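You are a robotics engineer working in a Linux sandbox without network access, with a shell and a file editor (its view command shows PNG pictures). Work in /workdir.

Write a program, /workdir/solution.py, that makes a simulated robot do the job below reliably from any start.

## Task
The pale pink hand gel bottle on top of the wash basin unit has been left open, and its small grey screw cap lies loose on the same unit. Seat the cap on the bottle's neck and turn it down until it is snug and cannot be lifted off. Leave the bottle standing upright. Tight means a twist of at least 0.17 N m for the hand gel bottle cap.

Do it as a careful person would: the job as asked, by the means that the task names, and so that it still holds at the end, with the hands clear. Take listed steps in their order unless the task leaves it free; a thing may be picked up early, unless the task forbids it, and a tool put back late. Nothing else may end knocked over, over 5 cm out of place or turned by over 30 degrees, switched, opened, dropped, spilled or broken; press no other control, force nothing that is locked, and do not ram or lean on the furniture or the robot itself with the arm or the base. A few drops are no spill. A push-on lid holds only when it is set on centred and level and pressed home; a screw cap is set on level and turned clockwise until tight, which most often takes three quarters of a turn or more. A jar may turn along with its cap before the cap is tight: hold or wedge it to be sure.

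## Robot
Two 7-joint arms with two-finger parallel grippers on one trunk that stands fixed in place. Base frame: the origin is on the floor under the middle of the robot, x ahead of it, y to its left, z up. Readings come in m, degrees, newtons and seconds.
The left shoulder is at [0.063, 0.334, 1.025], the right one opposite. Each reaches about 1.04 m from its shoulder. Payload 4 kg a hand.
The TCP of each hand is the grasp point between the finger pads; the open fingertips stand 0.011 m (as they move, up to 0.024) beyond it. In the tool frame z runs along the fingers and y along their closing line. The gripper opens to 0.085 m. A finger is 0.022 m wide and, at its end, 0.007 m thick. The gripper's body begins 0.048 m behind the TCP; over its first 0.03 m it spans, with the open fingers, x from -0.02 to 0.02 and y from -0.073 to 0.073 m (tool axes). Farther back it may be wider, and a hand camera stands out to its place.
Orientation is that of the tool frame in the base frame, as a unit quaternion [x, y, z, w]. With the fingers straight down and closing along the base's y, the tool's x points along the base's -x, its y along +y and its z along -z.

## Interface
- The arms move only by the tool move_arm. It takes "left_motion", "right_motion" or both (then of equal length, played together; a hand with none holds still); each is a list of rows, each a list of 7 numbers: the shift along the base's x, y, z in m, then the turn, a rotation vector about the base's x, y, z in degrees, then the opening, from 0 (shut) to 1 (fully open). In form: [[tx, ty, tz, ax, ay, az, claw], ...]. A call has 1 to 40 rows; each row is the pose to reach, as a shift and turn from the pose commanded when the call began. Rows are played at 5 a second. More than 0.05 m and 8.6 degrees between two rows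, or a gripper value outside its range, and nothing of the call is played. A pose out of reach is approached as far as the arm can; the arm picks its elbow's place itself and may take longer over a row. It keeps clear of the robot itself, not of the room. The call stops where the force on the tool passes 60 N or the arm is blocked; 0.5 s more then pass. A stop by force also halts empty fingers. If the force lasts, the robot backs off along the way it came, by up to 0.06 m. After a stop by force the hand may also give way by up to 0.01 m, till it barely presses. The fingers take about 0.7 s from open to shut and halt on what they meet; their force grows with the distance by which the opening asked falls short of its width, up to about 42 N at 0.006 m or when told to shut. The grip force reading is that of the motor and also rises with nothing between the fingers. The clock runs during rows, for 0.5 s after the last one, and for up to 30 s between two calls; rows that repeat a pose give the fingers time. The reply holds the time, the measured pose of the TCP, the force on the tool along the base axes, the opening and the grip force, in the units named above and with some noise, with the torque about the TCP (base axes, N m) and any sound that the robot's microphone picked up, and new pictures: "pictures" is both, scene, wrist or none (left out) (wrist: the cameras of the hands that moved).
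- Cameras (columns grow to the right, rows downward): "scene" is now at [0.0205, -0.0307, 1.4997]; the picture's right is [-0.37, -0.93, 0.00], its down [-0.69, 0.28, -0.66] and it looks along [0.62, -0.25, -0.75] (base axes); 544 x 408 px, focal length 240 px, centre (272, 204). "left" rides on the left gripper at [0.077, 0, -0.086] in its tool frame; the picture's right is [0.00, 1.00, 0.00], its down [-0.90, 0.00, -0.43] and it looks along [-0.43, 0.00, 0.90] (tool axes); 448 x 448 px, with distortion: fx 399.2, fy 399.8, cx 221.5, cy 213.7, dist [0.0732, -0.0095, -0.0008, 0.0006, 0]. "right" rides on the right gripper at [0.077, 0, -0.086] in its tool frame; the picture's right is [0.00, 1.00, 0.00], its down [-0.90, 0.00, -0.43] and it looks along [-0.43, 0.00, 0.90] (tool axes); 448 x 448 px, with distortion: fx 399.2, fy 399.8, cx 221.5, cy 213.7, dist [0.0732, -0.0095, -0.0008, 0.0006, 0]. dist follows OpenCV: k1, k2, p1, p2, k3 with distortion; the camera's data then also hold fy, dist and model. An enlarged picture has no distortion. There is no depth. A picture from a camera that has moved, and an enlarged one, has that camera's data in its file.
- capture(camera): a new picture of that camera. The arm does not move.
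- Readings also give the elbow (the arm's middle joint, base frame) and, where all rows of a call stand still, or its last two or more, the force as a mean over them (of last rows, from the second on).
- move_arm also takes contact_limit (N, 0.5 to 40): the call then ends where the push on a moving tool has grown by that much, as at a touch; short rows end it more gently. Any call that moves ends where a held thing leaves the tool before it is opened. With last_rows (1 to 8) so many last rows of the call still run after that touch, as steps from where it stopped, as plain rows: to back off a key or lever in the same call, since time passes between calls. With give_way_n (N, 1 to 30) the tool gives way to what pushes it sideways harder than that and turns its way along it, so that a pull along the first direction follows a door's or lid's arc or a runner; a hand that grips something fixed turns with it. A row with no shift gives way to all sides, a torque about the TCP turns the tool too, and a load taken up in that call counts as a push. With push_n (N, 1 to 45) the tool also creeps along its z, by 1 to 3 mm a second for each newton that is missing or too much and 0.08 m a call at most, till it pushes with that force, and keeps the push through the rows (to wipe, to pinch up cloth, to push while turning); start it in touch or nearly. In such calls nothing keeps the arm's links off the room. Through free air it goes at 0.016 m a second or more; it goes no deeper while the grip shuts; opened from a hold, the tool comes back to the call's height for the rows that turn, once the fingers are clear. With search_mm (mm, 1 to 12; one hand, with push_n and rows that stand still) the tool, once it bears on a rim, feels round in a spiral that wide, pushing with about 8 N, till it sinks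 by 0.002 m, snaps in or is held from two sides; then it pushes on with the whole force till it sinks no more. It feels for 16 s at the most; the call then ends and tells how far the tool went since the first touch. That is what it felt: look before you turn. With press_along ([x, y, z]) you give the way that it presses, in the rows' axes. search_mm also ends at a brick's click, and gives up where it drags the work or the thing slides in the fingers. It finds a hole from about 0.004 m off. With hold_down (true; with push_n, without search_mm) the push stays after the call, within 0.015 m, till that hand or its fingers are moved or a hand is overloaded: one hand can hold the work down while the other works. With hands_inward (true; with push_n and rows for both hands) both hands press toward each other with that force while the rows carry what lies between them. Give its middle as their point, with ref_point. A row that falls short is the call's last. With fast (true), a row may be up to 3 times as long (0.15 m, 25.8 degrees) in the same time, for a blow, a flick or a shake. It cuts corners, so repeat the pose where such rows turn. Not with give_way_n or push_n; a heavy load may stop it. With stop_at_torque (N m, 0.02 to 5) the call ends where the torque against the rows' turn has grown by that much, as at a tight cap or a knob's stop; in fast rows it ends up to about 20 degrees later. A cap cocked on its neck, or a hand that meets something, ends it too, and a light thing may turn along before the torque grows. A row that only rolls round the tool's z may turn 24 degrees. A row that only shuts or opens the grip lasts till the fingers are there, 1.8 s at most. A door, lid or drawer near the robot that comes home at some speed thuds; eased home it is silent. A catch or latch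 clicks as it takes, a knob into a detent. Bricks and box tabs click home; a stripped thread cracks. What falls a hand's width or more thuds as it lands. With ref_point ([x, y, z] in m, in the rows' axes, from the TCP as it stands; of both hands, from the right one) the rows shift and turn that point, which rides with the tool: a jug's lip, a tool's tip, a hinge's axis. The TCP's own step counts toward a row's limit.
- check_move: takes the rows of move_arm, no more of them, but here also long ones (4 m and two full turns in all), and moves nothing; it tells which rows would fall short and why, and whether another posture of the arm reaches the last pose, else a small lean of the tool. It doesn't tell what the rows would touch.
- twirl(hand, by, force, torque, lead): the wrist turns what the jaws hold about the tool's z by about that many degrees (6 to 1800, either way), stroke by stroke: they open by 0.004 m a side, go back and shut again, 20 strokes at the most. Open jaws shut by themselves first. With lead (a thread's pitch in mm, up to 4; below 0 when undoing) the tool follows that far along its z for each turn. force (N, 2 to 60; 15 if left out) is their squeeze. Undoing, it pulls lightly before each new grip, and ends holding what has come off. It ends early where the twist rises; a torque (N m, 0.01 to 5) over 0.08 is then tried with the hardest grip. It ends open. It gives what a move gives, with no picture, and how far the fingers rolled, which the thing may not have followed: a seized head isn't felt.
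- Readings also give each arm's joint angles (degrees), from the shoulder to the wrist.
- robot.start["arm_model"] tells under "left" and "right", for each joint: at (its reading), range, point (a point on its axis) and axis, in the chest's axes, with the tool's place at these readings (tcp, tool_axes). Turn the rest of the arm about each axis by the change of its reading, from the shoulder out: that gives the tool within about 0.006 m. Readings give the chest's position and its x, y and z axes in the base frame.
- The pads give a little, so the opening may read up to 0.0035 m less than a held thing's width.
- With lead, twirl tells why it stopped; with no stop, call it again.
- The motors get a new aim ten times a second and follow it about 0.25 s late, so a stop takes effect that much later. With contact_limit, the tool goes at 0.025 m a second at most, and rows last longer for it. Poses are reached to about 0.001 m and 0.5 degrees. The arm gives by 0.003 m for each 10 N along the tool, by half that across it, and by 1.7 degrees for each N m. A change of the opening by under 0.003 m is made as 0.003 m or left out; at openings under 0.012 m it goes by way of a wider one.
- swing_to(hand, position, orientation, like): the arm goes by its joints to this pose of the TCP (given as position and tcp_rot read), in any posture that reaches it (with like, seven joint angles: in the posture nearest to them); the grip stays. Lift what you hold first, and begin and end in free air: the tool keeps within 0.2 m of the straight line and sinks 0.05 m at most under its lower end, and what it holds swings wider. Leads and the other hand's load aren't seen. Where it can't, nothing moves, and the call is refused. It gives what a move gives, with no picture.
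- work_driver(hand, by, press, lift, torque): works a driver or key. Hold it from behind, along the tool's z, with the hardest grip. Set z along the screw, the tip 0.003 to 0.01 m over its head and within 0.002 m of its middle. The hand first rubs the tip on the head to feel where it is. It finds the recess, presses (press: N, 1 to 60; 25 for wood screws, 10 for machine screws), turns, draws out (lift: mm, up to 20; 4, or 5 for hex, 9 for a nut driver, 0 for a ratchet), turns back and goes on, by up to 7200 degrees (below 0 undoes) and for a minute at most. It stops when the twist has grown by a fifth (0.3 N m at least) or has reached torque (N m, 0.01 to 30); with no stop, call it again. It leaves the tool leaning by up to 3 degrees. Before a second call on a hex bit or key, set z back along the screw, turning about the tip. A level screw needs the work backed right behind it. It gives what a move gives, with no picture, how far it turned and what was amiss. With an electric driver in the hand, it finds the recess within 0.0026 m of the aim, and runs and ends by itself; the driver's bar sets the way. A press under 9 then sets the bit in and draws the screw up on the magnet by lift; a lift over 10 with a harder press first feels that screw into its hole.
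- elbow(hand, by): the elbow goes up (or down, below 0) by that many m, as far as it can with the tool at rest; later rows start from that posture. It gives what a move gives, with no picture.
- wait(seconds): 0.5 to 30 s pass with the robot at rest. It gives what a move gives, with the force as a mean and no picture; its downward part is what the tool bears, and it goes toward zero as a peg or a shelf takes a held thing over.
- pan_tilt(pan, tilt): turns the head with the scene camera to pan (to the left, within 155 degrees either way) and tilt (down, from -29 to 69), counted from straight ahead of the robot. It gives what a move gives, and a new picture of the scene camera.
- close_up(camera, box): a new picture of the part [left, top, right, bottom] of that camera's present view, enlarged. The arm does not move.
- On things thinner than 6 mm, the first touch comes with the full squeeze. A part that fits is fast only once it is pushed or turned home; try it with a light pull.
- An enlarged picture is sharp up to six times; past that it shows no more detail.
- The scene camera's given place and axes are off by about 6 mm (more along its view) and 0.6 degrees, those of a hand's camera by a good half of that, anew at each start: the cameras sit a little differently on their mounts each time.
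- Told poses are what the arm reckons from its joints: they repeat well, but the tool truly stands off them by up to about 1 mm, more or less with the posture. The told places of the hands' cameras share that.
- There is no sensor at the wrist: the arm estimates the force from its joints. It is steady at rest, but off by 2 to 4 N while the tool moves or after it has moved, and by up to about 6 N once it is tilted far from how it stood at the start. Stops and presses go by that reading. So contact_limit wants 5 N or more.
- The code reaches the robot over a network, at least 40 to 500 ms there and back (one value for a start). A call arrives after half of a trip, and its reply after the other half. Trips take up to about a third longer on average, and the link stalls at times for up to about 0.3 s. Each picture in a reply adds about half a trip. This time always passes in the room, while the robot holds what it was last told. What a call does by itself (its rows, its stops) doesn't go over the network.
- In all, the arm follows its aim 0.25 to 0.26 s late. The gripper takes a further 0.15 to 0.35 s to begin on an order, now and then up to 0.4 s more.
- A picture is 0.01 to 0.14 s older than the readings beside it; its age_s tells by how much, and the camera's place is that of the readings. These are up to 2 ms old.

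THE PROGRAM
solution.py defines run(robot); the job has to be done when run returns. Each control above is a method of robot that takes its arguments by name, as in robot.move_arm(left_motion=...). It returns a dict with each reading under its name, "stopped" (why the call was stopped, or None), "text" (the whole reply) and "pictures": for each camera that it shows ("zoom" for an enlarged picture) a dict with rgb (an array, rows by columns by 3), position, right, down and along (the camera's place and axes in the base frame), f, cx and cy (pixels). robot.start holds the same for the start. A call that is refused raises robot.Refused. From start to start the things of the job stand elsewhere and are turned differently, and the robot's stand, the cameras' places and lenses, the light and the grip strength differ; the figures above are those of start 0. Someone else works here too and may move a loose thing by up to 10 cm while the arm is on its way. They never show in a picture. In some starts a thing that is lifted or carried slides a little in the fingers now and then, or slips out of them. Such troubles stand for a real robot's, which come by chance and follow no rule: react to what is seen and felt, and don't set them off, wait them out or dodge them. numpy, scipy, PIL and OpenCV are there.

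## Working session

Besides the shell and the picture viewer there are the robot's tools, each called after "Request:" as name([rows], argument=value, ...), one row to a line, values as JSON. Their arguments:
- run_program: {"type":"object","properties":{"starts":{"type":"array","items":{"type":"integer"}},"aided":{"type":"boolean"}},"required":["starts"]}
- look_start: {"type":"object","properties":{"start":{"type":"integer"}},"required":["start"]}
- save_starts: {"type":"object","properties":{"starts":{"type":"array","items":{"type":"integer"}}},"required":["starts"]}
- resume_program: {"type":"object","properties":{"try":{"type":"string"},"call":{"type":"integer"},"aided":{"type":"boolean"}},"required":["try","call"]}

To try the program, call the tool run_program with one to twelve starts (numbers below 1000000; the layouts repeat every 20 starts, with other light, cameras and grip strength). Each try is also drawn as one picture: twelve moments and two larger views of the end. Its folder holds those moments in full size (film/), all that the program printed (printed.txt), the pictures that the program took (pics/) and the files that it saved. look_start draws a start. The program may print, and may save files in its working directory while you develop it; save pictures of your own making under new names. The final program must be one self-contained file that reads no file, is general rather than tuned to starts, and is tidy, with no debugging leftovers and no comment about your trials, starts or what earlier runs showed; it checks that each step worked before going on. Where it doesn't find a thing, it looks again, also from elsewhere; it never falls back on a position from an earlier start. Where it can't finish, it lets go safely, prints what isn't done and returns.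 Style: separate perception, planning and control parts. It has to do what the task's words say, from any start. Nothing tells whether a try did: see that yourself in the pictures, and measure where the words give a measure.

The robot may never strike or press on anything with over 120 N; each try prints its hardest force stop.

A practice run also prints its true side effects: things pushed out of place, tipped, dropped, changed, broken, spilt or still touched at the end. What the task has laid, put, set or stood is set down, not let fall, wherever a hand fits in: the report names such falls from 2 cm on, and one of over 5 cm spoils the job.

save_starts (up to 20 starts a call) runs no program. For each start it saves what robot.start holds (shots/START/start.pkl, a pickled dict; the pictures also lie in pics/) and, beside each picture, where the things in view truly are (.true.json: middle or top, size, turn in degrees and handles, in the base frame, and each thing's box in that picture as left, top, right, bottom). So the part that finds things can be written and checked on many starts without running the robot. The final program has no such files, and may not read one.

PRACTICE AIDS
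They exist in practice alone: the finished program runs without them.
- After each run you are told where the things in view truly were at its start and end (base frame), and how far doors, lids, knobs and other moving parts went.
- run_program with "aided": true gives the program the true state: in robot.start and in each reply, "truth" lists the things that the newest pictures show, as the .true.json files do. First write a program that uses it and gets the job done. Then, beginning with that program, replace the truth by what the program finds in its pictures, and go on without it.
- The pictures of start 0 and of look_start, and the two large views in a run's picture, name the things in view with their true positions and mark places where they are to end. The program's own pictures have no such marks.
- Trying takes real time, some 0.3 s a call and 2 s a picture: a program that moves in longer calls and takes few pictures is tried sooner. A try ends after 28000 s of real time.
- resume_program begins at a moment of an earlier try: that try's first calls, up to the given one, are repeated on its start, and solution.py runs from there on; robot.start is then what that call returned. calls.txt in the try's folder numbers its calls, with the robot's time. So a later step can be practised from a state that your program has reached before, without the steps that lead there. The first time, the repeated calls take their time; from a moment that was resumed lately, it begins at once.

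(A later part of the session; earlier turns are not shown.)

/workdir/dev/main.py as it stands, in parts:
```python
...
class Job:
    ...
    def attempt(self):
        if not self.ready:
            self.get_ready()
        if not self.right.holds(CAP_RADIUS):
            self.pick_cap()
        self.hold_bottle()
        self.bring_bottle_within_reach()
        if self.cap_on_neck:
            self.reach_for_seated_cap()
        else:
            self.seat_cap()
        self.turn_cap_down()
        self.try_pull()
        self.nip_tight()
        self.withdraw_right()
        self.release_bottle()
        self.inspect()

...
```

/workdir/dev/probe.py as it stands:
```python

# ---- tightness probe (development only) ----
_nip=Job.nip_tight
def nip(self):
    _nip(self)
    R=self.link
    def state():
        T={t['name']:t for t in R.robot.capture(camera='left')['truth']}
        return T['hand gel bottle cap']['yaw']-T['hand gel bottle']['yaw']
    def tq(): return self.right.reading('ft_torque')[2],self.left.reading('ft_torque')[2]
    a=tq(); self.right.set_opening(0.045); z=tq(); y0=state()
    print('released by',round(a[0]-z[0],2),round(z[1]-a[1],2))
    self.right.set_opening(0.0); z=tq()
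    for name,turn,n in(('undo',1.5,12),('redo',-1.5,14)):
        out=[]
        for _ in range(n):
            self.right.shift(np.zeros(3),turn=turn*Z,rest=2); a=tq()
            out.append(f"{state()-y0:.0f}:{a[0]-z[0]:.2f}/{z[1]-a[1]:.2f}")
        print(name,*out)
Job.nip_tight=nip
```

```bash
cd /workdir && for s in 510022 16742; do echo == $s; grep -E "bring_bottle|release_bottle|nip|inspect" runs/026_start$s/log.txt | sed -E 's/\[\[.*//; s/ F\[/ F[/; s/bring_bottle_within_reach/bring/' | cut -c1-230; done; ls runs/025_start510022/pics | grep left.png | tr '\n' ' '; tail -14 runs/025_start510022/calls.txt | tr '\n' ';'
```

```text
== 510022
32 t50 bring/carry_bottle move_ l[0.7216, 0.008, 0.9172] F[0.8, -4.3, -0.2] T-0.04,0.29 w0.0548 j7=6 b[0.723, 0.008, 0.904]y-167t0 c[0.57, -0.173, 0.88]y180t0  
33 t52 bring/carry_bottle move_ l[0.6074, 0.0082, 0.9173] F[-0.2, -3.1, 2.2] T-0.04,0.12 w0.0548 j7=1 b[0.608, 0.008, 0.904]y-167t0 c[0.57, -0.173, 0.88]y180t0  
34 t55 bring/carry_bottle move_ l[0.6086, 0.0074, 0.9082] F[-0.3, -3.9, 2.9] T-0.05,0.21 w0.0548 j7=0 b[0.609, 0.008, 0.895]y-167t0 c[0.57, -0.173, 0.88]y180t0 stopped in row 10 (left hand): the force on the tool changed by as muc
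35 t57 bring move_ l[0.6075, 0.0077, 0.9084] F[-0.6, -3.4, 3.5] T-0.04,0.26 w0.0852 j7=0 b[0.609, 0.008, 0.895]y-167t0 c[0.57, -0.173, 0.88]y180t0  
37 t58 bring/grip_bottle move_ l[0.6082, 0.0074, 0.9078] F[0.8, -3.2, 3.7] T-0.06,0.2 w0.0852 j7=1 b[0.609, 0.008, 0.895]y-167t0 c[0.57, -0.173, 0.88]y180t0  
38 t60 bring/grip_bottle move_ l[0.6087, 0.0077, 0.9073] F[1.1, -3.7, 3.7] T-0.04,0.28 w0.0548 j7=1 b[0.609, 0.008, 0.895]y-167t0 c[0.57, -0.173, 0.88]y180t0  
68 t111 nip_tight move_ r[0.6087, 0.0077, 0.9743] F[-1.7, -1.3, -0.2] T0.35,0.31 w0.0304 j7=138 b[0.608, 0.008, 0.895]y-168t0 c[0.608, 0.008, 0.957]y-89t0  
72 t117 release_bottle/carry_bottle move_ l[0.608, 0.0074, 0.9159] F[-1.9, -4.1, 2.0] T-0.01,0.44 w0.0548 j7=2 b[0.608, 0.008, 0.903]y-167t0 c[0.608, 0.008, 0.965]y-88t0  
73 t119 release_bottle/carry_bottle move_ l[0.7214, 0.0074, 0.9162] F[1.3, -2.7, 2.2] T-0.02,0.14 w0.0548 j7=6 b[0.722, 0.008, 0.904]y-167t0 c[0.722, 0.007, 0.966]y-88t0  
74 t122 release_bottle/carry_bottle move_ l[0.7217, 0.0073, 0.9072] F[0.9, -3.5, 5.7] T0.01,0.18 w0.0548 j7=6 b[0.722, 0.007, 0.895]y-167t0 c[0.722, 0.007, 0.957]y-88t0 stopped in row 10 (left hand): the force on the tool changed 
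75 t124 release_bottle move_ l[0.7216, 0.0073, 0.9072] F[0.3, -3.2, 5.7] T0.01,0.18 w0.0848 j7=6 b[0.722, 0.007, 0.895]y-167t0 c[0.722, 0.007, 0.957]y-88t0  
76 t126 release_bottle/back_out move_ l[0.5616, 0.0078, 0.9082] F[1.8, -3.4, 3.0] T-0.01,0.25 w0.0848 j7=-1 b[0.722, 0.007, 0.895]y-167t0 c[0.722, 0.007, 0.957]y-88t0  
78 t129 inspect/rest_left move_ l[0.3701, 0.0795, 0.9599] F[0.4, -4.0, 4.3] T-0.16,0.37 w0.0848 j7=-14 b[0.722, 0.007, 0.895]y-167t0 c[0.722, 0.007, 0.957]y-88t0  
== 16742
34 t51 bring/carry_bottle move_ l[0.7208, 0.0075, 0.9175] F[0.4, 0.8, -2.6] T-0.04,-0.33 w0.055 j7=5 b[0.722, 0.008, 0.903]y-167t0 c[0.57, -0.174, 0.879]y-180t1  
35 t54 bring/carry_bottle move_ l[0.6072, 0.0071, 0.9178] F[1.2, 0.0, -3.3] T-0.03,0.06 w0.055 j7=0 b[0.609, 0.007, 0.9]y-170t1 c[0.57, -0.174, 0.879]y-180t1  
36 t56 bring/carry_bottle move_ l[0.6075, 0.0074, 0.9121] F[-0.6, -0.1, 0.0] T-0.05,0.04 w0.055 j7=-0 b[0.609, 0.007, 0.895]y-170t1 c[0.57, -0.174, 0.879]y-180t1 stopped in row 7 (left hand): the force on the tool changed by as mu
37 t57 bring move_ l[0.6075, 0.0074, 0.9121] F[-0.5, -0.1, 0.0] T-0.05,0.03 w0.085 j7=-0 b[0.61, 0.007, 0.895]y-170t0 c[0.57, -0.174, 0.879]y-180t1  
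39 t59 bring/grip_bottle move_ l[0.6088, 0.0076, 0.9087] F[1.4, -0.7, -0.1] T-0.06,0.18 w0.085 j7=-0 b[0.61, 0.007, 0.895]y-170t0 c[0.57, -0.174, 0.879]y-180t1  
40 t61 bring/grip_bottle move_ l[0.6084, 0.0071, 0.9085] F[0.6, -1.3, -1.3] T-0.06,0.23 w0.0542 j7=-0 b[0.61, 0.007, 0.895]y-170t0 c[0.57, -0.174, 0.879]y-180t1  
70 t114 nip_tight move_ r[0.6103, 0.0079, 0.9728] F[-1.8, -0.3, -0.3] T0.24,-0.1 w0.0304 j7=138 b[0.61, 0.008, 0.895]y-170t0 c[0.61, 0.008, 0.957]y-89t0  
71 t115 nip_tight move_ r[0.6102, 0.0078, 0.9727] F[-1.5, -1.0, -1.4] T0.24,-0.14 w0.0304 j7=136 b[0.61, 0.008, 0.895]y-171t0 c[0.61, 0.008, 0.957]y-90t0  
72 t116 nip_tight move_ r[0.6101, 0.0077, 0.9727] F[-1.8, -1.1, -1.0] T0.64,-0.61 w0.0304 j7=135 b[0.61, 0.007, 0.895]y-171t0 c[0.61, 0.007, 0.957]y-92t0  
76 t122 release_bottle/carry_bottle move_ l[0.6084, 0.0075, 0.9176] F[-0.6, -0.8, -3.6] T0.0,-0.11 w0.0542 j7=1 b[0.61, 0.008, 0.903]y-170t0 c[0.61, 0.008, 0.965]y-90t0  
77 t125 release_bottle/carry_bottle move_ l[0.7205, 0.0077, 0.9172] F[0.3, -0.8, -2.2] T0.04,0.01 w0.0542 j7=5 b[0.722, 0.008, 0.904]y-170t0 c[0.722, 0.008, 0.966]y-90t0  
78 t128 release_bottle/carry_bottle move_ l[0.7198, 0.0083, 0.9083] F[0.6, -1.9, -0.8] T0.03,0.32 w0.0542 j7=4 b[0.721, 0.008, 0.895]y-170t0 c[0.722, 0.008, 0.957]y-90t0 stopped in row 11 (left hand): the force on the tool changed
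79 t129 release_bottle move_ l[0.7198, 0.0083, 0.9084] F[0.5, -1.9, -1.0] T0.05,0.33 w0.085 j7=4 b[0.721, 0.008, 0.895]y-170t0 c[0.721, 0.008, 0.957]y-90t0  
80 t131 release_bottle/back_out move_ l[0.5611, 0.0079, 0.9084] F[-0.3, -1.0, -1.2] T0.03,0.01 w0.085 j7=-2 b[0.721, 0.008, 0.895]y-170t0 c[0.721, 0.008, 0.957]y-90t0  
82 t135 inspect/rest_left move_ l[0.3701, 0.0804, 0.9603] F[0.3, -0.3, -2.4] T-0.04,-0.09 w0.085 j7=-15 b[0.721, 0.008, 0.895]y-170t0 c[0.721, 0.008, 0.957]y-90t0  
000_left.png 010_left.png 030_left.png 033_left.png 035_left.png 039_left.png 045_left.png 049_left.png 055_left.png 057_left.png 059_left.png 062_left.png 078_left.png 080_left.png 083_left.png 096_left.png 66 130.9 s move_arm;67 131.1 s capture;68 132.6 s move_arm;69 133.8 s move_arm;70 135.4 s move_arm;71 136.9 s move_arm;72 138.9 s move_arm;73 139.9 s move_arm;74 142.6 s move_arm;75 143.9 s move_arm;76 145.4 s move_arm;77 147.6 s move_arm;78 147.7 s capture;79 150.8 s move_arm;
```

```bash
cd /workdir && python - <<'EOF'
import cv2,numpy as np
d='runs/025_start510022/pics/'
ims=[cv2.resize(cv2.imread(d+f'{n}_left.png'),None,fx=.7,fy=.7,interpolation=cv2.INTER_AREA) for n in('045','049','083','096')]
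cv2.imwrite('dev/v510022.png',np.hstack(ims))
EOF
grep -E "nip|try_pull" runs/026_start48213/log.txt runs/026_start510022/log.txt | sed -E 's/\[\[.*//; s/runs.026_start//' | cut -c1-210
```

```text
48213/log.txt:61 t108 try_pull move_ r[0.5739, 0.0576, 0.9731] F[0.7, -1.4, -0.8] T0.2,0.24 w0.0304 j7=133 b[0.574, 0.057, 0.895]y-178t0 c[0.574, 0.058, 0.957]y-88t0  
48213/log.txt:63 t109 try_pull move_ r[0.5739, 0.0575, 0.9741] F[0.2, -0.6, -6.6] T0.12,0.26 w0.0304 j7=133 b[0.574, 0.057, 0.896]y-178t0 c[0.574, 0.058, 0.958]y-88t0  
48213/log.txt:65 t111 try_pull move_ r[0.5739, 0.0573, 0.973] F[-0.9, 0.4, -0.6] T0.11,0.29 w0.0304 j7=133 b[0.574, 0.057, 0.895]y-178t0 c[0.574, 0.057, 0.957]y-88t0  
48213/log.txt:66 t112 nip_tight move_ r[0.5739, 0.0573, 0.973] F[-1.3, -1.2, -1.1] T0.5,0.0 w0.0304 j7=132 b[0.574, 0.057, 0.895]y-179t0 c[0.574, 0.057, 0.957]y-89t0  
48213/log.txt:67 t113 nip_tight move_ r[0.5738, 0.0573, 0.973] F[-1.4, -1.0, 1.3] T0.57,0.0 w0.0304 j7=130 b[0.574, 0.057, 0.895]y-179t0 c[0.574, 0.057, 0.957]y-91t0  
510022/log.txt:63 t107 try_pull move_ r[0.6084, 0.0076, 0.9745] F[-1.1, -0.1, 0.1] T-0.02,0.61 w0.0304 j7=139 b[0.608, 0.008, 0.895]y-167t0 c[0.608, 0.008, 0.957]y-88t0  
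510022/log.txt:65 t108 try_pull move_ r[0.6087, 0.0078, 0.9757] F[-1.3, -0.5, -4.7] T-0.04,0.63 w0.0304 j7=139 b[0.608, 0.008, 0.896]y-167t0 c[0.608, 0.008, 0.958]y-88t0  
510022/log.txt:67 t110 try_pull move_ r[0.6088, 0.0079, 0.9744] F[-0.8, -1.1, 0.7] T-0.05,0.64 w0.0304 j7=139 b[0.608, 0.008, 0.895]y-167t0 c[0.608, 0.008, 0.957]y-88t0  
510022/log.txt:68 t111 nip_tight move_ r[0.6087, 0.0077, 0.9743] F[-1.7, -1.3, -0.2] T0.35,0.31 w0.0304 j7=138 b[0.608, 0.008, 0.895]y-168t0 c[0.608, 0.008, 0.957]y-89t0  
```

View /workdir/dev/v510022.png

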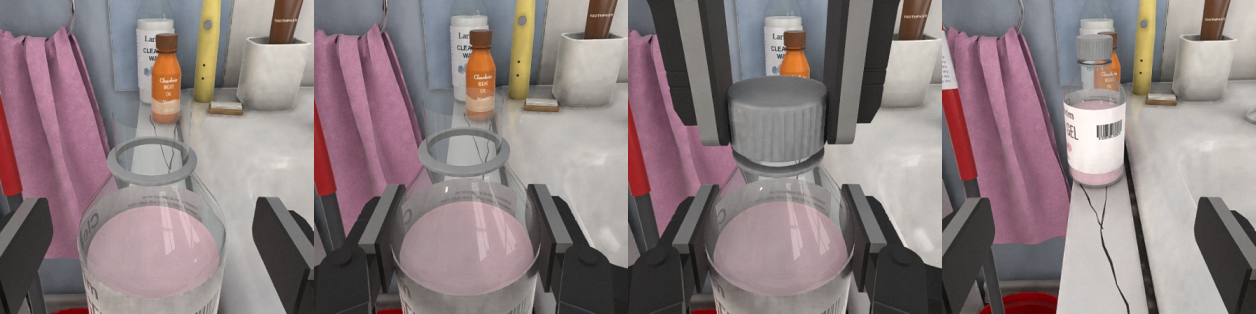

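```bash
cd /workdir && cat dev/main.py dev/probe.py > solution.py
```

```text
(no output)
```

Request:
run_program(starts=[510022,48213,211], aided=true)

```text
start 510022: the program ran to its end; ended at 174 s after 134 calls; force stops 0; side effects: none; picture: runs/027_start510022/film.png
truly, at the start (base frame, m): hand gel bottle middle [0.722, 0.008, 0.894], turned -167.0 degrees; hand gel bottle cap middle [0.57, -0.005, 0.836], turned 180.0 degrees
truly, at the end (base frame, m): hand gel bottle middle [0.721, 0.007, 0.895], turned -169.0 degrees; hand gel bottle cap middle [0.721, 0.007, 0.957], turned -91.0 degrees; hot basin tap middle [0.85, -0.225, 0.945], turned to 0.0 degrees (shut 0.0, open 150.0); night oil bottle cap middle [0.915, -0.009, 0.936], turned -80.0 degrees; basin plug middle [0.665, -0.402, 0.73], turned 180.0 degrees; nail brush middle [0.925, -0.099, 0.841], turned -100.0 degrees; night oil bottle middle [0.915, -0.009, 0.884], turned -80.0 degrees; cold basin tap middle [0.85, -0.427, 0.945], turned to 0.0 degrees (shut 0.0, open 150.0); yellow toothbrush button middle [0.965, -0.068, 0.95], slid to -0.0 (shut 0.0, open 0.003); toothbrush beaker middle [0.965, -0.169, 0.881], turned -90.0 degrees; toothpaste tube middle [0.981, -0.181, 0.924], turned -90.0 degrees; electric toothbrush middle [0.98, -0.074, 0.96], turned -110.0 degrees; face wash tube middle [0.975, -0.337, 0.917], turned -110.0 degrees; cleansing water bottle cap middle [1.0, 0.006, 1.007], turned -80.0 degrees
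truly, parts that move: washing machine start button slides from 0 (shut) to 2 (open) mm: -0 at the start, -0 to -0 on the way, -0 at the end; hot basin tap turns from 0 (shut) to 150 (open) degrees: 0 at the start, 0 to 0 on the way, 0 at the end; yellow toothbrush button slides from 0 (shut) to 3 (open) mm: -0 at the start, -0 to -0 on the way, -0 at the end; cold basin tap turns from 0 (shut) to 150 (open) degrees: 0 at the start, 0 to 0 on the way, 0 at the end
released by 0.39 0.44
undo 1:-0.13/-0.15 3:-0.47/-0.25 4:-0.39/-0.24 6:-0.41/-0.24 7:-0.35/-0.22 8:-0.46/-0.23 10:-0.39/-0.23 12:-0.43/-0.23 13:-0.32/-0.18 14:-0.25/-0.15 16:-0.21/-0.15 18:-0.30/-0.13
redo 17:0.10/0.16 16:0.16/0.21 14:0.21/0.23 12:0.14/0.23 12:0.10/0.27 11:0.15/0.25 9:0.16/0.28 8:0.19/0.30 6:0.28/0.33 5:0.37/0.33 3:0.21/0.32 2:0.23/0.29 0:0.28/0.38 0:0.56/0.70
Done: the cap is tight on the upright bottle.

start 48213: the program ran to its end; ended at 192 s after 138 calls; force stops 0; side effects: none; picture: runs/027_start48213/film.png
truly, at the start (base frame, m): hand gel bottle middle [0.672, 0.058, 0.894], turned -178.0 degrees; hand gel bottle cap middle [0.57, 0.045, 0.836], turned 180.0 degrees
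truly, at the end (base frame, m): hand gel bottle middle [0.673, 0.058, 0.895], turned -178.0 degrees; hand gel bottle cap middle [0.673, 0.058, 0.957], turned -90.0 degrees; hot basin tap middle [0.85, -0.175, 0.945], turned to 0.0 degrees (shut 0.0, open 150.0); basin plug middle [0.665, -0.352, 0.73], turned 180.0 degrees; night oil bottle cap middle [0.915, 0.041, 0.936], turned -80.0 degrees; cold basin tap middle [0.85, -0.377, 0.945], turned to 0.0 degrees (shut 0.0, open 150.0); night oil bottle middle [0.915, 0.041, 0.884], turned -80.0 degrees; nail brush middle [0.925, -0.049, 0.841], turned -100.0 degrees; yellow toothbrush button middle [0.965, -0.018, 0.95], slid to -0.0 (shut 0.0, open 0.003); toothbrush beaker middle [0.965, -0.119, 0.881], turned -90.0 degrees
truly, parts that move: hot basin tap turns from 0 (shut) to 150 (open) degrees: 0 at the start, 0 to 0 on the way, 0 at the end; yellow toothbrush button slides from 0 (shut) to 3 (open) mm: -0 at the start, -0 to -0 on the way, -0 at the end; cold basin tap turns from 0 (shut) to 150 (open) degrees: 0 at the start, 0 to 0 on the way, 0 at the end
released by 0.42 0.59
undo 1:-0.39/-0.22 3:-0.56/-0.26 4:-0.66/-0.26 5:-0.54/-0.25 7:-0.59/-0.25 9:-0.60/-0.23 10:-0.46/-0.24 12:-0.31/-0.20 13:-0.42/-0.18 15:-0.35/-0.15 16:-0.35/-0.15 18:-0.38/-0.16
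redo 18:0.06/0.23 17:0.06/0.23 15:-0.05/0.25 14:-0.05/0.28 12:0.08/0.28 11:-0.04/0.30 9:0.16/0.32 8:0.16/0.31 6:0.25/0.35 5:0.07/0.35 4:0.00/0.35 2:-0.10/0.38 1:-0.01/0.38 0:0.44/0.62
Done: the cap is tight on the upright bottle.

start 211: the program ran to its end; ended at 146 s after 125 calls; force stops 0; side effects: none; picture: runs/027_start211/film.png
truly, at the start (base frame, m): hand gel bottle middle [0.624, -0.048, 0.894], turned -58.0 degrees; hand gel bottle cap middle [0.52, -0.055, 0.836], turned -180.0 degrees; hot basin tap middle [0.8, -0.275, 0.945], turned to 0.0 degrees (shut 0.0, open 150.0)
truly, at the end (base frame, m): hand gel bottle middle [0.624, -0.048, 0.895], turned -59.0 degrees; hand gel bottle cap middle [0.624, -0.048, 0.957], turned -91.0 degrees; hot basin tap middle [0.8, -0.275, 0.945], turned to 0.0 degrees (shut 0.0, open 150.0); night oil bottle cap middle [0.865, -0.058, 0.936], turned -80.0 degrees; nail brush middle [0.875, -0.149, 0.841], turned -100.0 degrees; night oil bottle middle [0.865, -0.058, 0.884], turned -80.0 degrees; yellow toothbrush button middle [0.915, -0.118, 0.95], slid to -0.0 (shut 0.0, open 0.003); cold basin tap middle [0.8, -0.477, 0.945], turned to 0.0 degrees (shut 0.0, open 150.0); toothbrush beaker middle [0.915, -0.218, 0.881], turned -90.0 degrees; toothpaste tube middle [0.931, -0.23, 0.924], turned -90.0 degrees; electric toothbrush middle [0.93, -0.123, 0.96], turned -110.0 degrees; basin plug middle [0.615, -0.452, 0.73], turned -180.0 degrees; face wash tube middle [0.925, -0.387, 0.917], turned -110.0 degrees; cleansing water bottle cap middle [0.95, -0.044, 1.007], turned -80.0 degrees; cleansing water bottle middle [0.95, -0.044, 0.92], turned -80.0 degrees; toothbrush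 middle [0.905, -0.506, 0.918], turned -90.0 degrees
truly, parts that move: hot basin tap turns from 0 (shut) to 150 (open) degrees: 0 at the start, 0 to 0 on the way, 0 at the end; washing machine start button slides from 0 (shut) to 2 (open) mm: -0 at the start, -0 to -0 on the way, -0 at the end; yellow toothbrush button slides from 0 (shut) to 3 (open) mm: -0 at the start, -0 to -0 on the way, -0 at the end; cold basin tap turns from 0 (shut) to 150 (open) degrees: 0 at the start, 0 to 0 on the way, 0 at the end
released by 0.63 0.35
undo 0:-0.23/-0.39 1:-0.26/-0.41 3:-0.29/-0.39 4:-0.32/-0.37 5:-0.37/-0.38 7:-0.26/-0.38 8:-0.24/-0.35 10:-0.29/-0.33 11:-0.31/-0.31 13:-0.26/-0.29 15:-0.14/-0.27 17:-0.10/-0.26
redo 16:0.21/-0.02 15:0.12/0.03 13:0.22/0.05 12:0.28/0.05 11:0.25/0.08 9:0.32/0.09 8:0.44/0.11 6:0.46/0.13 5:0.43/0.15 3:0.33/0.15 2:0.27/0.18 0:0.31/0.17 -1:0.23/0.17 -1:0.66/0.64
Done: the cap is tight on the upright bottle.
```

```bash
cd /workdir && cp dev/main.py solution.py && python - <<'EOF'
import ast,re
src=open('solution.py').read(); t=ast.parse(src)
names=[n.name for n in ast.walk(t) if isinstance(n,(ast.FunctionDef,ast.ClassDef))]
names+=[e.id for n in t.body if isinstance(n,ast.Assign) for tg in n.targets for e in ast.walk(tg) if isinstance(e,ast.Name)]
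print('unused:',[n for n in names if len(re.findall(r'\b'+n+r'\b',src))<2])
print('long:',[i for i,l in enumerate(src.split('\n'),1) if len(l)>120], 'files:',re.findall(r'open\(|truth|pickle|np\.load|imread',src))
EOF
md5sum solution.py runs/025_start305557/solution.py
```

```text
unused: ['run']
long: [] files: []
7d44f72acf3c228b32c4d78b6efb8848  solution.py
7d44f72acf3c228b32c4d78b6efb8848  runs/025_start305557/solution.py
```

Request:
run_program(starts=[831460,274581,958302,67423,389744,745165,123986,896307,451728,618549])

```text
start 831460: the program ran to its end; ended at 124 s after 67 calls; force stops 0; side effects: none; picture: runs/028_start831460/film.png
truly, at the start (base frame, m): hand gel bottle middle [0.622, -0.045, 0.894], turned 80.0 degrees; hand gel bottle cap middle [0.52, -0.055, 0.836], turned -180.0 degrees
truly, at the end (base frame, m): hand gel bottle middle [0.622, -0.045, 0.895], turned 80.0 degrees; hand gel bottle cap middle [0.622, -0.045, 0.957], turned -90.0 degrees; hot basin tap middle [0.8, -0.275, 0.945], turned to 0.0 degrees (shut 0.0, open 150.0); night oil bottle cap middle [0.865, -0.058, 0.936], turned -80.0 degrees; nail brush middle [0.875, -0.149, 0.841], turned -100.0 degrees; night oil bottle middle [0.865, -0.058, 0.884], turned -80.0 degrees; yellow toothbrush button middle [0.915, -0.118, 0.95], slid to -0.0 (shut 0.0, open 0.003); cold basin tap middle [0.8, -0.477, 0.945], turned to 0.0 degrees (shut 0.0, open 150.0); toothbrush beaker middle [0.915, -0.218, 0.881], turned -90.0 degrees; toothpaste tube middle [0.931, -0.23, 0.924], turned -90.0 degrees; electric toothbrush middle [0.93, -0.123, 0.96], turned -110.0 degrees; basin plug middle [0.615, -0.452, 0.73], turned -180.0 degrees; cleansing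 water bottle cap middle [0.95, -0.044, 1.007], turned -80.0 degrees; face wash tube middle [0.925, -0.387, 0.917], turned -110.0 degrees; cleansing water bottle middle [0.95, -0.044, 0.92], turned -80.0 degrees; toothbrush middle [0.905, -0.506, 0.918], turned -90.0 degrees
truly, parts that move: hot basin tap turns from 0 (shut) to 150 (open) degrees: 0 at the start, 0 to 0 on the way, 0 at the end; washing machine start button slides from 0 (shut) to 2 (open) mm: -0 at the start, -0 to -0 on the way, -0 at the end; yellow toothbrush button slides from 0 (shut) to 3 (open) mm: -0 at the start, -0 to -0 on the way, -0 at the end; cold basin tap turns from 0 (shut) to 150 (open) degrees: 0 at the start, 0 to 0 on the way, 0 at the end
Done: the cap is tight on the upright bottle.

start 274581: the program ran to its end; ended at 152 s after 76 calls; force stops 0; side effects: none; picture: runs/028_start274581/film.png
truly, at the start (base frame, m): hand gel bottle middle [0.669, 0.052, 0.894], turned 152.0 degrees; hand gel bottle cap middle [0.52, 0.045, 0.836], turned 180.0 degrees
truly, at the end (base frame, m): hand gel bottle middle [0.67, 0.052, 0.895], turned 152.0 degrees; hand gel bottle cap middle [0.67, 0.052, 0.957], turned -88.0 degrees; hot basin tap middle [0.8, -0.175, 0.945], turned to 0.0 degrees (shut 0.0, open 150.0); night oil bottle cap middle [0.865, 0.041, 0.936], turned -80.0 degrees; nail brush middle [0.875, -0.049, 0.841], turned -100.0 degrees; cold basin tap middle [0.8, -0.377, 0.945], turned to 0.0 degrees (shut 0.0, open 150.0); night oil bottle middle [0.865, 0.041, 0.884], turned -80.0 degrees; basin plug middle [0.615, -0.352, 0.73], turned 180.0 degrees; yellow toothbrush button middle [0.915, -0.018, 0.95], slid to -0.0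 (shut 0.0, open 0.003); toothbrush beaker middle [0.915, -0.119, 0.881], turned -90.0 degrees; toothpaste tube middle [0.931, -0.131, 0.924], turned -90.0 degrees; electric toothbrush middle [0.93, -0.024, 0.96], turned -110.0 degrees; face wash tube middle [0.925, -0.287, 0.917], turned -110.0 degrees; cleansing water bottle cap middle [0.95, 0.056, 1.007], turned -80.0 degrees; cleansing water bottle middle [0.95, 0.056, 0.92], turned -80.0 degrees
truly, parts that move: hot basin tap turns from 0 (shut) to 150 (open) degrees: 0 at the start, 0 to 0 on the way, 0 at the end; washing machine start button slides from 0 (shut) to 2 (open) mm: -0 at the start, -0 to -0 on the way, -0 at the end; yellow toothbrush button slides from 0 (shut) to 3 (open) mm: -0 at the start, -0 to -0 on the way, -0 at the end; cold basin tap turns from 0 (shut) to 150 (open) degrees: 0 at the start, 0 to 0 on the way, 0 at the end
Done: the cap is tight on the upright bottle.

start 958302: the program ran to its end; ended at 153 s after 78 calls; force stops 0; side effects: none; picture: runs/028_start958302/film.png
truly, at the start (base frame, m): hand gel bottle middle [0.722, 0.008, 0.894], turned -167.0 degrees; hand gel bottle cap middle [0.57, -0.005, 0.836], turned 180.0 degrees; washing machine start button middle [0.464, 0.408, 0.76], slid to -0.0 (shut 0.0, open 0.002)
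truly, at the end (base frame, m): hand gel bottle middle [0.72, 0.007, 0.895], turned -169.0 degrees; hand gel bottle cap middle [0.72, 0.007, 0.957], turned -90.0 degrees; night oil bottle cap middle [0.915, -0.009, 0.936], turned -80.0 degrees; basin plug middle [0.665, -0.402, 0.73], turned 180.0 degrees; nail brush middle [0.925, -0.099, 0.841], turned -100.0 degrees; night oil bottle middle [0.915, -0.009, 0.884], turned -80.0 degrees; cold basin tap middle [0.85, -0.427, 0.945], turned to 0.0 degrees (shut 0.0, open 150.0); yellow toothbrush button middle [0.965, -0.068, 0.95], slid to -0.0 (shut 0.0, open 0.003); toothbrush beaker middle [0.965, -0.169, 0.881], turned -90.0 degrees; toothpaste tube middle [0.981, -0.181, 0.924], turned -90.0 degrees; electric toothbrush middle [0.98, -0.074, 0.96], turned -110.0 degrees; face wash tube middle [0.975, -0.337, 0.917], turned -110.0 degrees
truly, parts that move: washing machine start button slides from 0 (shut) to 2 (open) mm: -0 at the start, -0 to -0 on the way, -0 at the end; hot basin tap turns from 0 (shut) to 150 (open) degrees: 0 at the start, 0 to 0 on the way, 0 at the end; yellow toothbrush button slides from 0 (shut) to 3 (open) mm: -0 at the start, -0 to -0 on the way, -0 at the end; cold basin tap turns from 0 (shut) to 150 (open) degrees: 0 at the start, 0 to 0 on the way, 0 at the end
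Done: the cap is tight on the upright bottle.

start 67423: the program ran to its end; ended at 133 s after 77 calls; force stops 0; side effects: none; picture: runs/028_start67423/film.png
truly, at the start (base frame, m): hand gel bottle middle [0.605, 0.058, 0.894], turned -172.0 degrees; hand gel bottle cap middle [0.52, 0.045, 0.836], turned 180.0 degrees; washing machine start button middle [0.414, 0.458, 0.76], slid to -0.0 (shut 0.0, open 0.002)
truly, at the end (base frame, m): hand gel bottle middle [0.605, 0.058, 0.895], turned -171.0 degrees; hand gel bottle cap middle [0.605, 0.058, 0.957], turned -87.0 degrees; hot basin tap middle [0.8, -0.175, 0.945], turned to 0.0 degrees (shut 0.0, open 150.0); night oil bottle cap middle [0.865, 0.041, 0.936], turned -80.0 degrees; nail brush middle [0.875, -0.049, 0.841], turned -100.0 degrees; night oil bottle middle [0.865, 0.041, 0.884], turned -80.0 degrees; cold basin tap middle [0.8, -0.377, 0.945], turned to 0.0 degrees (shut 0.0, open 150.0); yellow toothbrush button middle [0.915, -0.018, 0.95], slid to -0.0 (shut 0.0, open 0.003); basin plug middle [0.615, -0.352, 0.73], turned 180.0 degrees; toothbrush beaker middle [0.915, -0.119, 0.881], turned -90.0 degrees; toothpaste tube middle [0.931, -0.131, 0.924], turned -90.0 degrees; electric toothbrush middle [0.93, -0.024, 0.96], turned -110.0 degrees; cleansing water bottle cap middle [0.95, 0.056, 1.007], turned -80.0 degrees; face wash tube middle [0.925, -0.287, 0.917], turned -110.0 degrees; cleansing water bottle middle [0.95, 0.056, 0.92], turned -80.0 degrees
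truly, parts that move: washing machine start button slides from 0 (shut) to 2 (open) mm: -0 at the start, -0 to -0 on the way, -0 at the end; hot basin tap turns from 0 (shut) to 150 (open) degrees: 0 at the start, 0 to 0 on the way, 0 at the end; yellow toothbrush button slides from 0 (shut) to 3 (open) mm: -0 at the start, -0 to -0 on the way, -0 at the end; cold basin tap turns from 0 (shut) to 150 (open) degrees: 0 at the start, 0 to 0 on the way, 0 at the end
Done: the cap is tight on the upright bottle.

start 389744: the program ran to its end; ended at 136 s after 73 calls; force stops 0; side effects: none; picture: runs/028_start389744/film.png
truly, at the start (base frame, m): hand gel bottle middle [0.671, 0.001, 0.894], turned 160.0 degrees; hand gel bottle cap middle [0.57, -0.005, 0.836], turned 180.0 degrees
truly, at the end (base frame, m): hand gel bottle middle [0.671, 0.001, 0.895], turned 160.0 degrees; hand gel bottle cap middle [0.671, 0.001, 0.957], turned -90.0 degrees; hot basin tap middle [0.85, -0.225, 0.945], turned to 0.0 degrees (shut 0.0, open 150.0); night oil bottle cap middle [0.915, -0.009, 0.936], turned -80.0 degrees; basin plug middle [0.665, -0.402, 0.73], turned 180.0 degrees; cold basin tap middle [0.85, -0.427, 0.945], turned to 0.0 degrees (shut 0.0, open 150.0); nail brush middle [0.925, -0.099, 0.841], turned -100.0 degrees; night oil bottle middle [0.915, -0.009, 0.884], turned -80.0 degrees; yellow toothbrush button middle [0.965, -0.068, 0.95], slid to -0.0 (shut 0.0, open 0.003); toothbrush beaker middle [0.965, -0.169, 0.881], turned -90.0 degrees; toothpaste tube middle [0.981, -0.181, 0.924], turned -90.0 degrees; electric toothbrush middle [0.98, -0.074, 0.96], turned -110.0 degrees; face wash tube middle [0.975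, -0.337, 0.917], turned -110.0 degrees; cleansing water bottle cap middle [1.0, 0.006, 1.007], turned -80.0 degrees
truly, parts that move: hot basin tap turns from 0 (shut) to 150 (open) degrees: 0 at the start, 0 to 0 on the way, 0 at the end; yellow toothbrush button slides from 0 (shut) to 3 (open) mm: -0 at the start, -0 to -0 on the way, -0 at the end; cold basin tap turns from 0 (shut) to 150 (open) degrees: 0 at the start, 0 to 0 on the way, 0 at the end
Done: the cap is tight on the upright bottle.

start 745165: the program ran to its end; ended at 125 s after 76 calls; force stops 0; side effects: none; picture: runs/028_start745165/film.png
truly, at the start (base frame, m): hand gel bottle middle [0.638, 0.002, 0.894], turned 92.0 degrees; hand gel bottle cap middle [0.52, -0.005, 0.836], turned 180.0 degrees; washing machine start button middle [0.414, 0.408, 0.76], slid to -0.0 (shut 0.0, open 0.002)
truly, at the end (base frame, m): hand gel bottle middle [0.638, 0.002, 0.895], turned 91.0 degrees; hand gel bottle cap middle [0.638, 0.002, 0.957], turned -89.0 degrees; hot basin tap middle [0.8, -0.225, 0.945], turned to 0.0 degrees (shut 0.0, open 150.0); night oil bottle cap middle [0.865, -0.009, 0.936], turned -80.0 degrees; nail brush middle [0.875, -0.099, 0.841], turned -100.0 degrees; night oil bottle middle [0.865, -0.009, 0.884], turned -80.0 degrees; yellow toothbrush button middle [0.915, -0.068, 0.95], slid to -0.0 (shut 0.0, open 0.003); cold basin tap middle [0.8, -0.427, 0.945], turned to 0.0 degrees (shut 0.0, open 150.0); toothbrush beaker middle [0.915, -0.169, 0.881], turned -90.0 degrees; toothpaste tube middle [0.931, -0.181, 0.924], turned -90.0 degrees; electric toothbrush middle [0.93, -0.074, 0.96], turned -110.0 degrees; basin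 plug middle [0.615, -0.402, 0.73], turned 180.0 degrees; face wash tube middle [0.925, -0.337, 0.917], turned -110.0 degrees; cleansing water bottle cap middle [0.95, 0.006, 1.007], turned -80.0 degrees; cleansing water bottle middle [0.95, 0.006, 0.92], turned -80.0 degrees
truly, parts that move: washing machine start button slides from 0 (shut) to 2 (open) mm: -0 at the start, -0 to -0 on the way, -0 at the end; hot basin tap turns from 0 (shut) to 150 (open) degrees: 0 at the start, 0 to 0 on the way, 0 at the end; yellow toothbrush button slides from 0 (shut) to 3 (open) mm: -0 at the start, -0 to -0 on the way, -0 at the end; cold basin tap turns from 0 (shut) to 150 (open) degrees: 0 at the start, 0 to 0 on the way, 0 at the end
Done: the cap is tight on the upright bottle.

start 123986: the program ran to its end; ended at 161 s after 76 calls; force stops 0; side effects: none; picture: runs/028_start123986/film.png
truly, at the start (base frame, m): hand gel bottle middle [0.671, 0.002, 0.894], turned -84.0 degrees; hand gel bottle cap middle [0.57, -0.005, 0.836], turned -180.0 degrees; washing machine start button middle [0.464, 0.408, 0.76], slid to -0.0 (shut 0.0, open 0.002)
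truly, at the end (base frame, m): hand gel bottle middle [0.672, 0.001, 0.895], turned -82.0 degrees; hand gel bottle cap middle [0.672, 0.001, 0.957], turned -89.0 degrees; hot basin tap middle [0.85, -0.225, 0.945], turned to 0.0 degrees (shut 0.0, open 150.0); night oil bottle cap middle [0.915, -0.008, 0.936], turned -80.0 degrees; basin plug middle [0.665, -0.402, 0.73], turned -180.0 degrees; cold basin tap middle [0.85, -0.427, 0.945], turned to 0.0 degrees (shut 0.0, open 150.0); nail brush middle [0.925, -0.099, 0.841], turned -100.0 degrees; night oil bottle middle [0.915, -0.008, 0.884], turned -80.0 degrees; yellow toothbrush button middle [0.965, -0.068, 0.95], slid to -0.0 (shut 0.0, open 0.003); toothbrush beaker middle [0.965, -0.168, 0.881], turned -90.0 degrees; toothpaste tube middle [0.981, -0.18, 0.924], turned -90.0 degrees; electric toothbrush middle [0.98, -0.073, 0.96], turned -110.0 degrees; face wash tube middle [0.975, -0.337, 0.917], turned -110.0 degrees; cleansing water bottle cap middle [1.0, 0.006, 1.007], turned -80.0 degrees
truly, parts that move: washing machine start button slides from 0 (shut) to 2 (open) mm: -0 at the start, -0 to -0 on the way, -0 at the end; hot basin tap turns from 0 (shut) to 150 (open) degrees: 0 at the start, 0 to 0 on the way, 0 at the end; yellow toothbrush button slides from 0 (shut) to 3 (open) mm: -0 at the start, -0 to -0 on the way, -0 at the end; cold basin tap turns from 0 (shut) to 150 (open) degrees: 0 at the start, 0 to 0 on the way, 0 at the end
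Done: the cap is tight on the upright bottle.

start 896307: the program ran to its end; ended at 133 s after 77 calls; force stops 0; side effects: none; picture: runs/028_start896307/film.png
truly, at the start (base frame, m): hand gel bottle middle [0.638, 0.003, 0.894], turned -127.0 degrees; hand gel bottle cap middle [0.52, -0.005, 0.836], turned -180.0 degrees; hot basin tap middle [0.8, -0.225, 0.945], turned to 0.0 degrees (shut 0.0, open 150.0); washing machine start button middle [0.414, 0.408, 0.76], slid to -0.0 (shut 0.0, open 0.002)
truly, at the end (base frame, m): hand gel bottle middle [0.638, 0.004, 0.895], turned -128.0 degrees; hand gel bottle cap middle [0.638, 0.004, 0.957], turned -90.0 degrees; hot basin tap middle [0.8, -0.225, 0.945], turned to 0.0 degrees (shut 0.0, open 150.0); night oil bottle cap middle [0.865, -0.008, 0.936], turned -80.0 degrees; nail brush middle [0.875, -0.099, 0.841], turned -100.0 degrees; night oil bottle middle [0.865, -0.008, 0.884], turned -80.0 degrees; yellow toothbrush button middle [0.915, -0.068, 0.95], slid to -0.0 (shut 0.0, open 0.003); cold basin tap middle [0.8, -0.427, 0.945], turned to 0.0 degrees (shut 0.0, open 150.0); toothbrush beaker middle [0.915, -0.168, 0.881], turned -90.0 degrees; toothpaste tube middle [0.931, -0.18, 0.924], turned -90.0 degrees; electric toothbrush middle [0.93, -0.073, 0.96], turned -110.0 degrees; basin plug middle [0.615, -0.402, 0.73], turned -180.0 degrees; face wash tube middle [0.925, -0.337, 0.917], turned -110.0 degrees; cleansing water bottle cap middle [0.95, 0.006, 1.007], turned -80.0 degrees; cleansing water bottle middle [0.95, 0.006, 0.92], turned -80.0 degrees
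truly, parts that move: hot basin tap turns from 0 (shut) to 150 (open) degrees: 0 at the start, 0 to 0 on the way, 0 at the end; washing machine start button slides from 0 (shut) to 2 (open) mm: -0 at the start, -0 to -0 on the way, -0 at the end; yellow toothbrush button slides from 0 (shut) to 3 (open) mm: -0 at the start, -0 to -0 on the way, -0 at the end; cold basin tap turns from 0 (shut) to 150 (open) degrees: 0 at the start, 0 to 0 on the way, 0 at the end
Done: the cap is tight on the upright bottle.

start 451728: the program ran to its end; ended at 132 s after 80 calls; force stops 0; side effects: none; picture: runs/028_start451728/film.png
truly, at the start (base frame, m): hand gel bottle middle [0.667, 0.053, 0.894], turned -52.0 degrees; hand gel bottle cap middle [0.52, 0.045, 0.836], turned -180.0 degrees; hot basin tap middle [0.8, -0.175, 0.945], turned to 0.0 degrees (shut 0.0, open 150.0)
truly, at the end (base frame, m): hand gel bottle middle [0.667, 0.054, 0.895], turned -53.0 degrees; hand gel bottle cap middle [0.667, 0.054, 0.957], turned -90.0 degrees; hot basin tap middle [0.8, -0.175, 0.945], turned to 0.0 degrees (shut 0.0, open 150.0); night oil bottle cap middle [0.865, 0.042, 0.936], turned -80.0 degrees; nail brush middle [0.875, -0.049, 0.841], turned -100.0 degrees; cold basin tap middle [0.8, -0.377, 0.945], turned to 0.0 degrees (shut 0.0, open 150.0); night oil bottle middle [0.865, 0.042, 0.884], turned -80.0 degrees; basin plug middle [0.615, -0.352, 0.73], turned -180.0 degrees; yellow toothbrush button middle [0.915, -0.018, 0.95], slid to -0.0 (shut 0.0, open 0.003); toothbrush beaker middle [0.915, -0.118, 0.881], turned -90.0 degrees; toothpaste tube middle [0.931, -0.13, 0.924], turned -90.0 degrees; electric toothbrush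 middle [0.93, -0.023, 0.96], turned -110.0 degrees; face wash tube middle [0.925, -0.287, 0.917], turned -110.0 degrees; cleansing water bottle cap middle [0.95, 0.056, 1.007], turned -80.0 degrees; cleansing water bottle middle [0.95, 0.056, 0.92], turned -80.0 degrees
truly, parts that move: hot basin tap turns from 0 (shut) to 150 (open) degrees: 0 at the start, 0 to 0 on the way, 0 at the end; washing machine start button slides from 0 (shut) to 2 (open) mm: -0 at the start, -0 to -0 on the way, -0 at the end; yellow toothbrush button slides from 0 (shut) to 3 (open) mm: -0 at the start, -0 to -0 on the way, -0 at the end; cold basin tap turns from 0 (shut) to 150 (open) degrees: 0 at the start, 0 to 0 on the way, 0 at the end
Done: the cap is tight on the upright bottle.

start 618549: the program ran to its end; ended at 140 s after 82 calls; force stops 0; side effects: none; picture: runs/028_start618549/film.png
truly, at the start (base frame, m): hand gel bottle middle [0.666, 0.006, 0.894], turned -70.0 degrees; hand gel bottle cap middle [0.57, -0.005, 0.836], turned 180.0 degrees
truly, at the end (base frame, m): hand gel bottle middle [0.667, 0.007, 0.895], turned -70.0 degrees; hand gel bottle cap middle [0.667, 0.007, 0.957], turned -90.0 degrees; hot basin tap middle [0.85, -0.225, 0.945], turned to 0.0 degrees (shut 0.0, open 150.0); night oil bottle cap middle [0.915, -0.009, 0.936], turned -80.0 degrees; basin plug middle [0.665, -0.402, 0.73], turned 180.0 degrees; nail brush middle [0.925, -0.099, 0.841], turned -100.0 degrees; night oil bottle middle [0.915, -0.009, 0.884], turned -80.0 degrees; cold basin tap middle [0.85, -0.427, 0.945], turned to 0.0 degrees (shut 0.0, open 150.0); yellow toothbrush button middle [0.965, -0.068, 0.95], slid to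 -0.0 (shut 0.0, open 0.003); toothbrush beaker middle [0.965, -0.169, 0.881], turned -90.0 degrees; toothpaste tube middle [0.981, -0.181, 0.924], turned -90.0 degrees; electric toothbrush middle [0.98, -0.074, 0.96], turned -110.0 degrees; face wash tube middle [0.975, -0.337, 0.917], turned -110.0 degrees; cleansing water bottle cap middle [1.0, 0.006, 1.007], turned -80.0 degrees
truly, parts that move: hot basin tap turns from 0 (shut) to 150 (open) degrees: 0 at the start, 0 to 0 on the way, 0 at the end; washing machine start button slides from 0 (shut) to 2 (open) mm: -0 at the start, -0 to -0 on the way, -0 at the end; yellow toothbrush button slides from 0 (shut) to 3 (open) mm: -0 at the start, -0 to -0 on the way, -0 at the end; cold basin tap turns from 0 (shut) to 150 (open) degrees: 0 at the start, 0 to 0 on the way, 0 at the end
Done: the cap is tight on the upright bottle.
```

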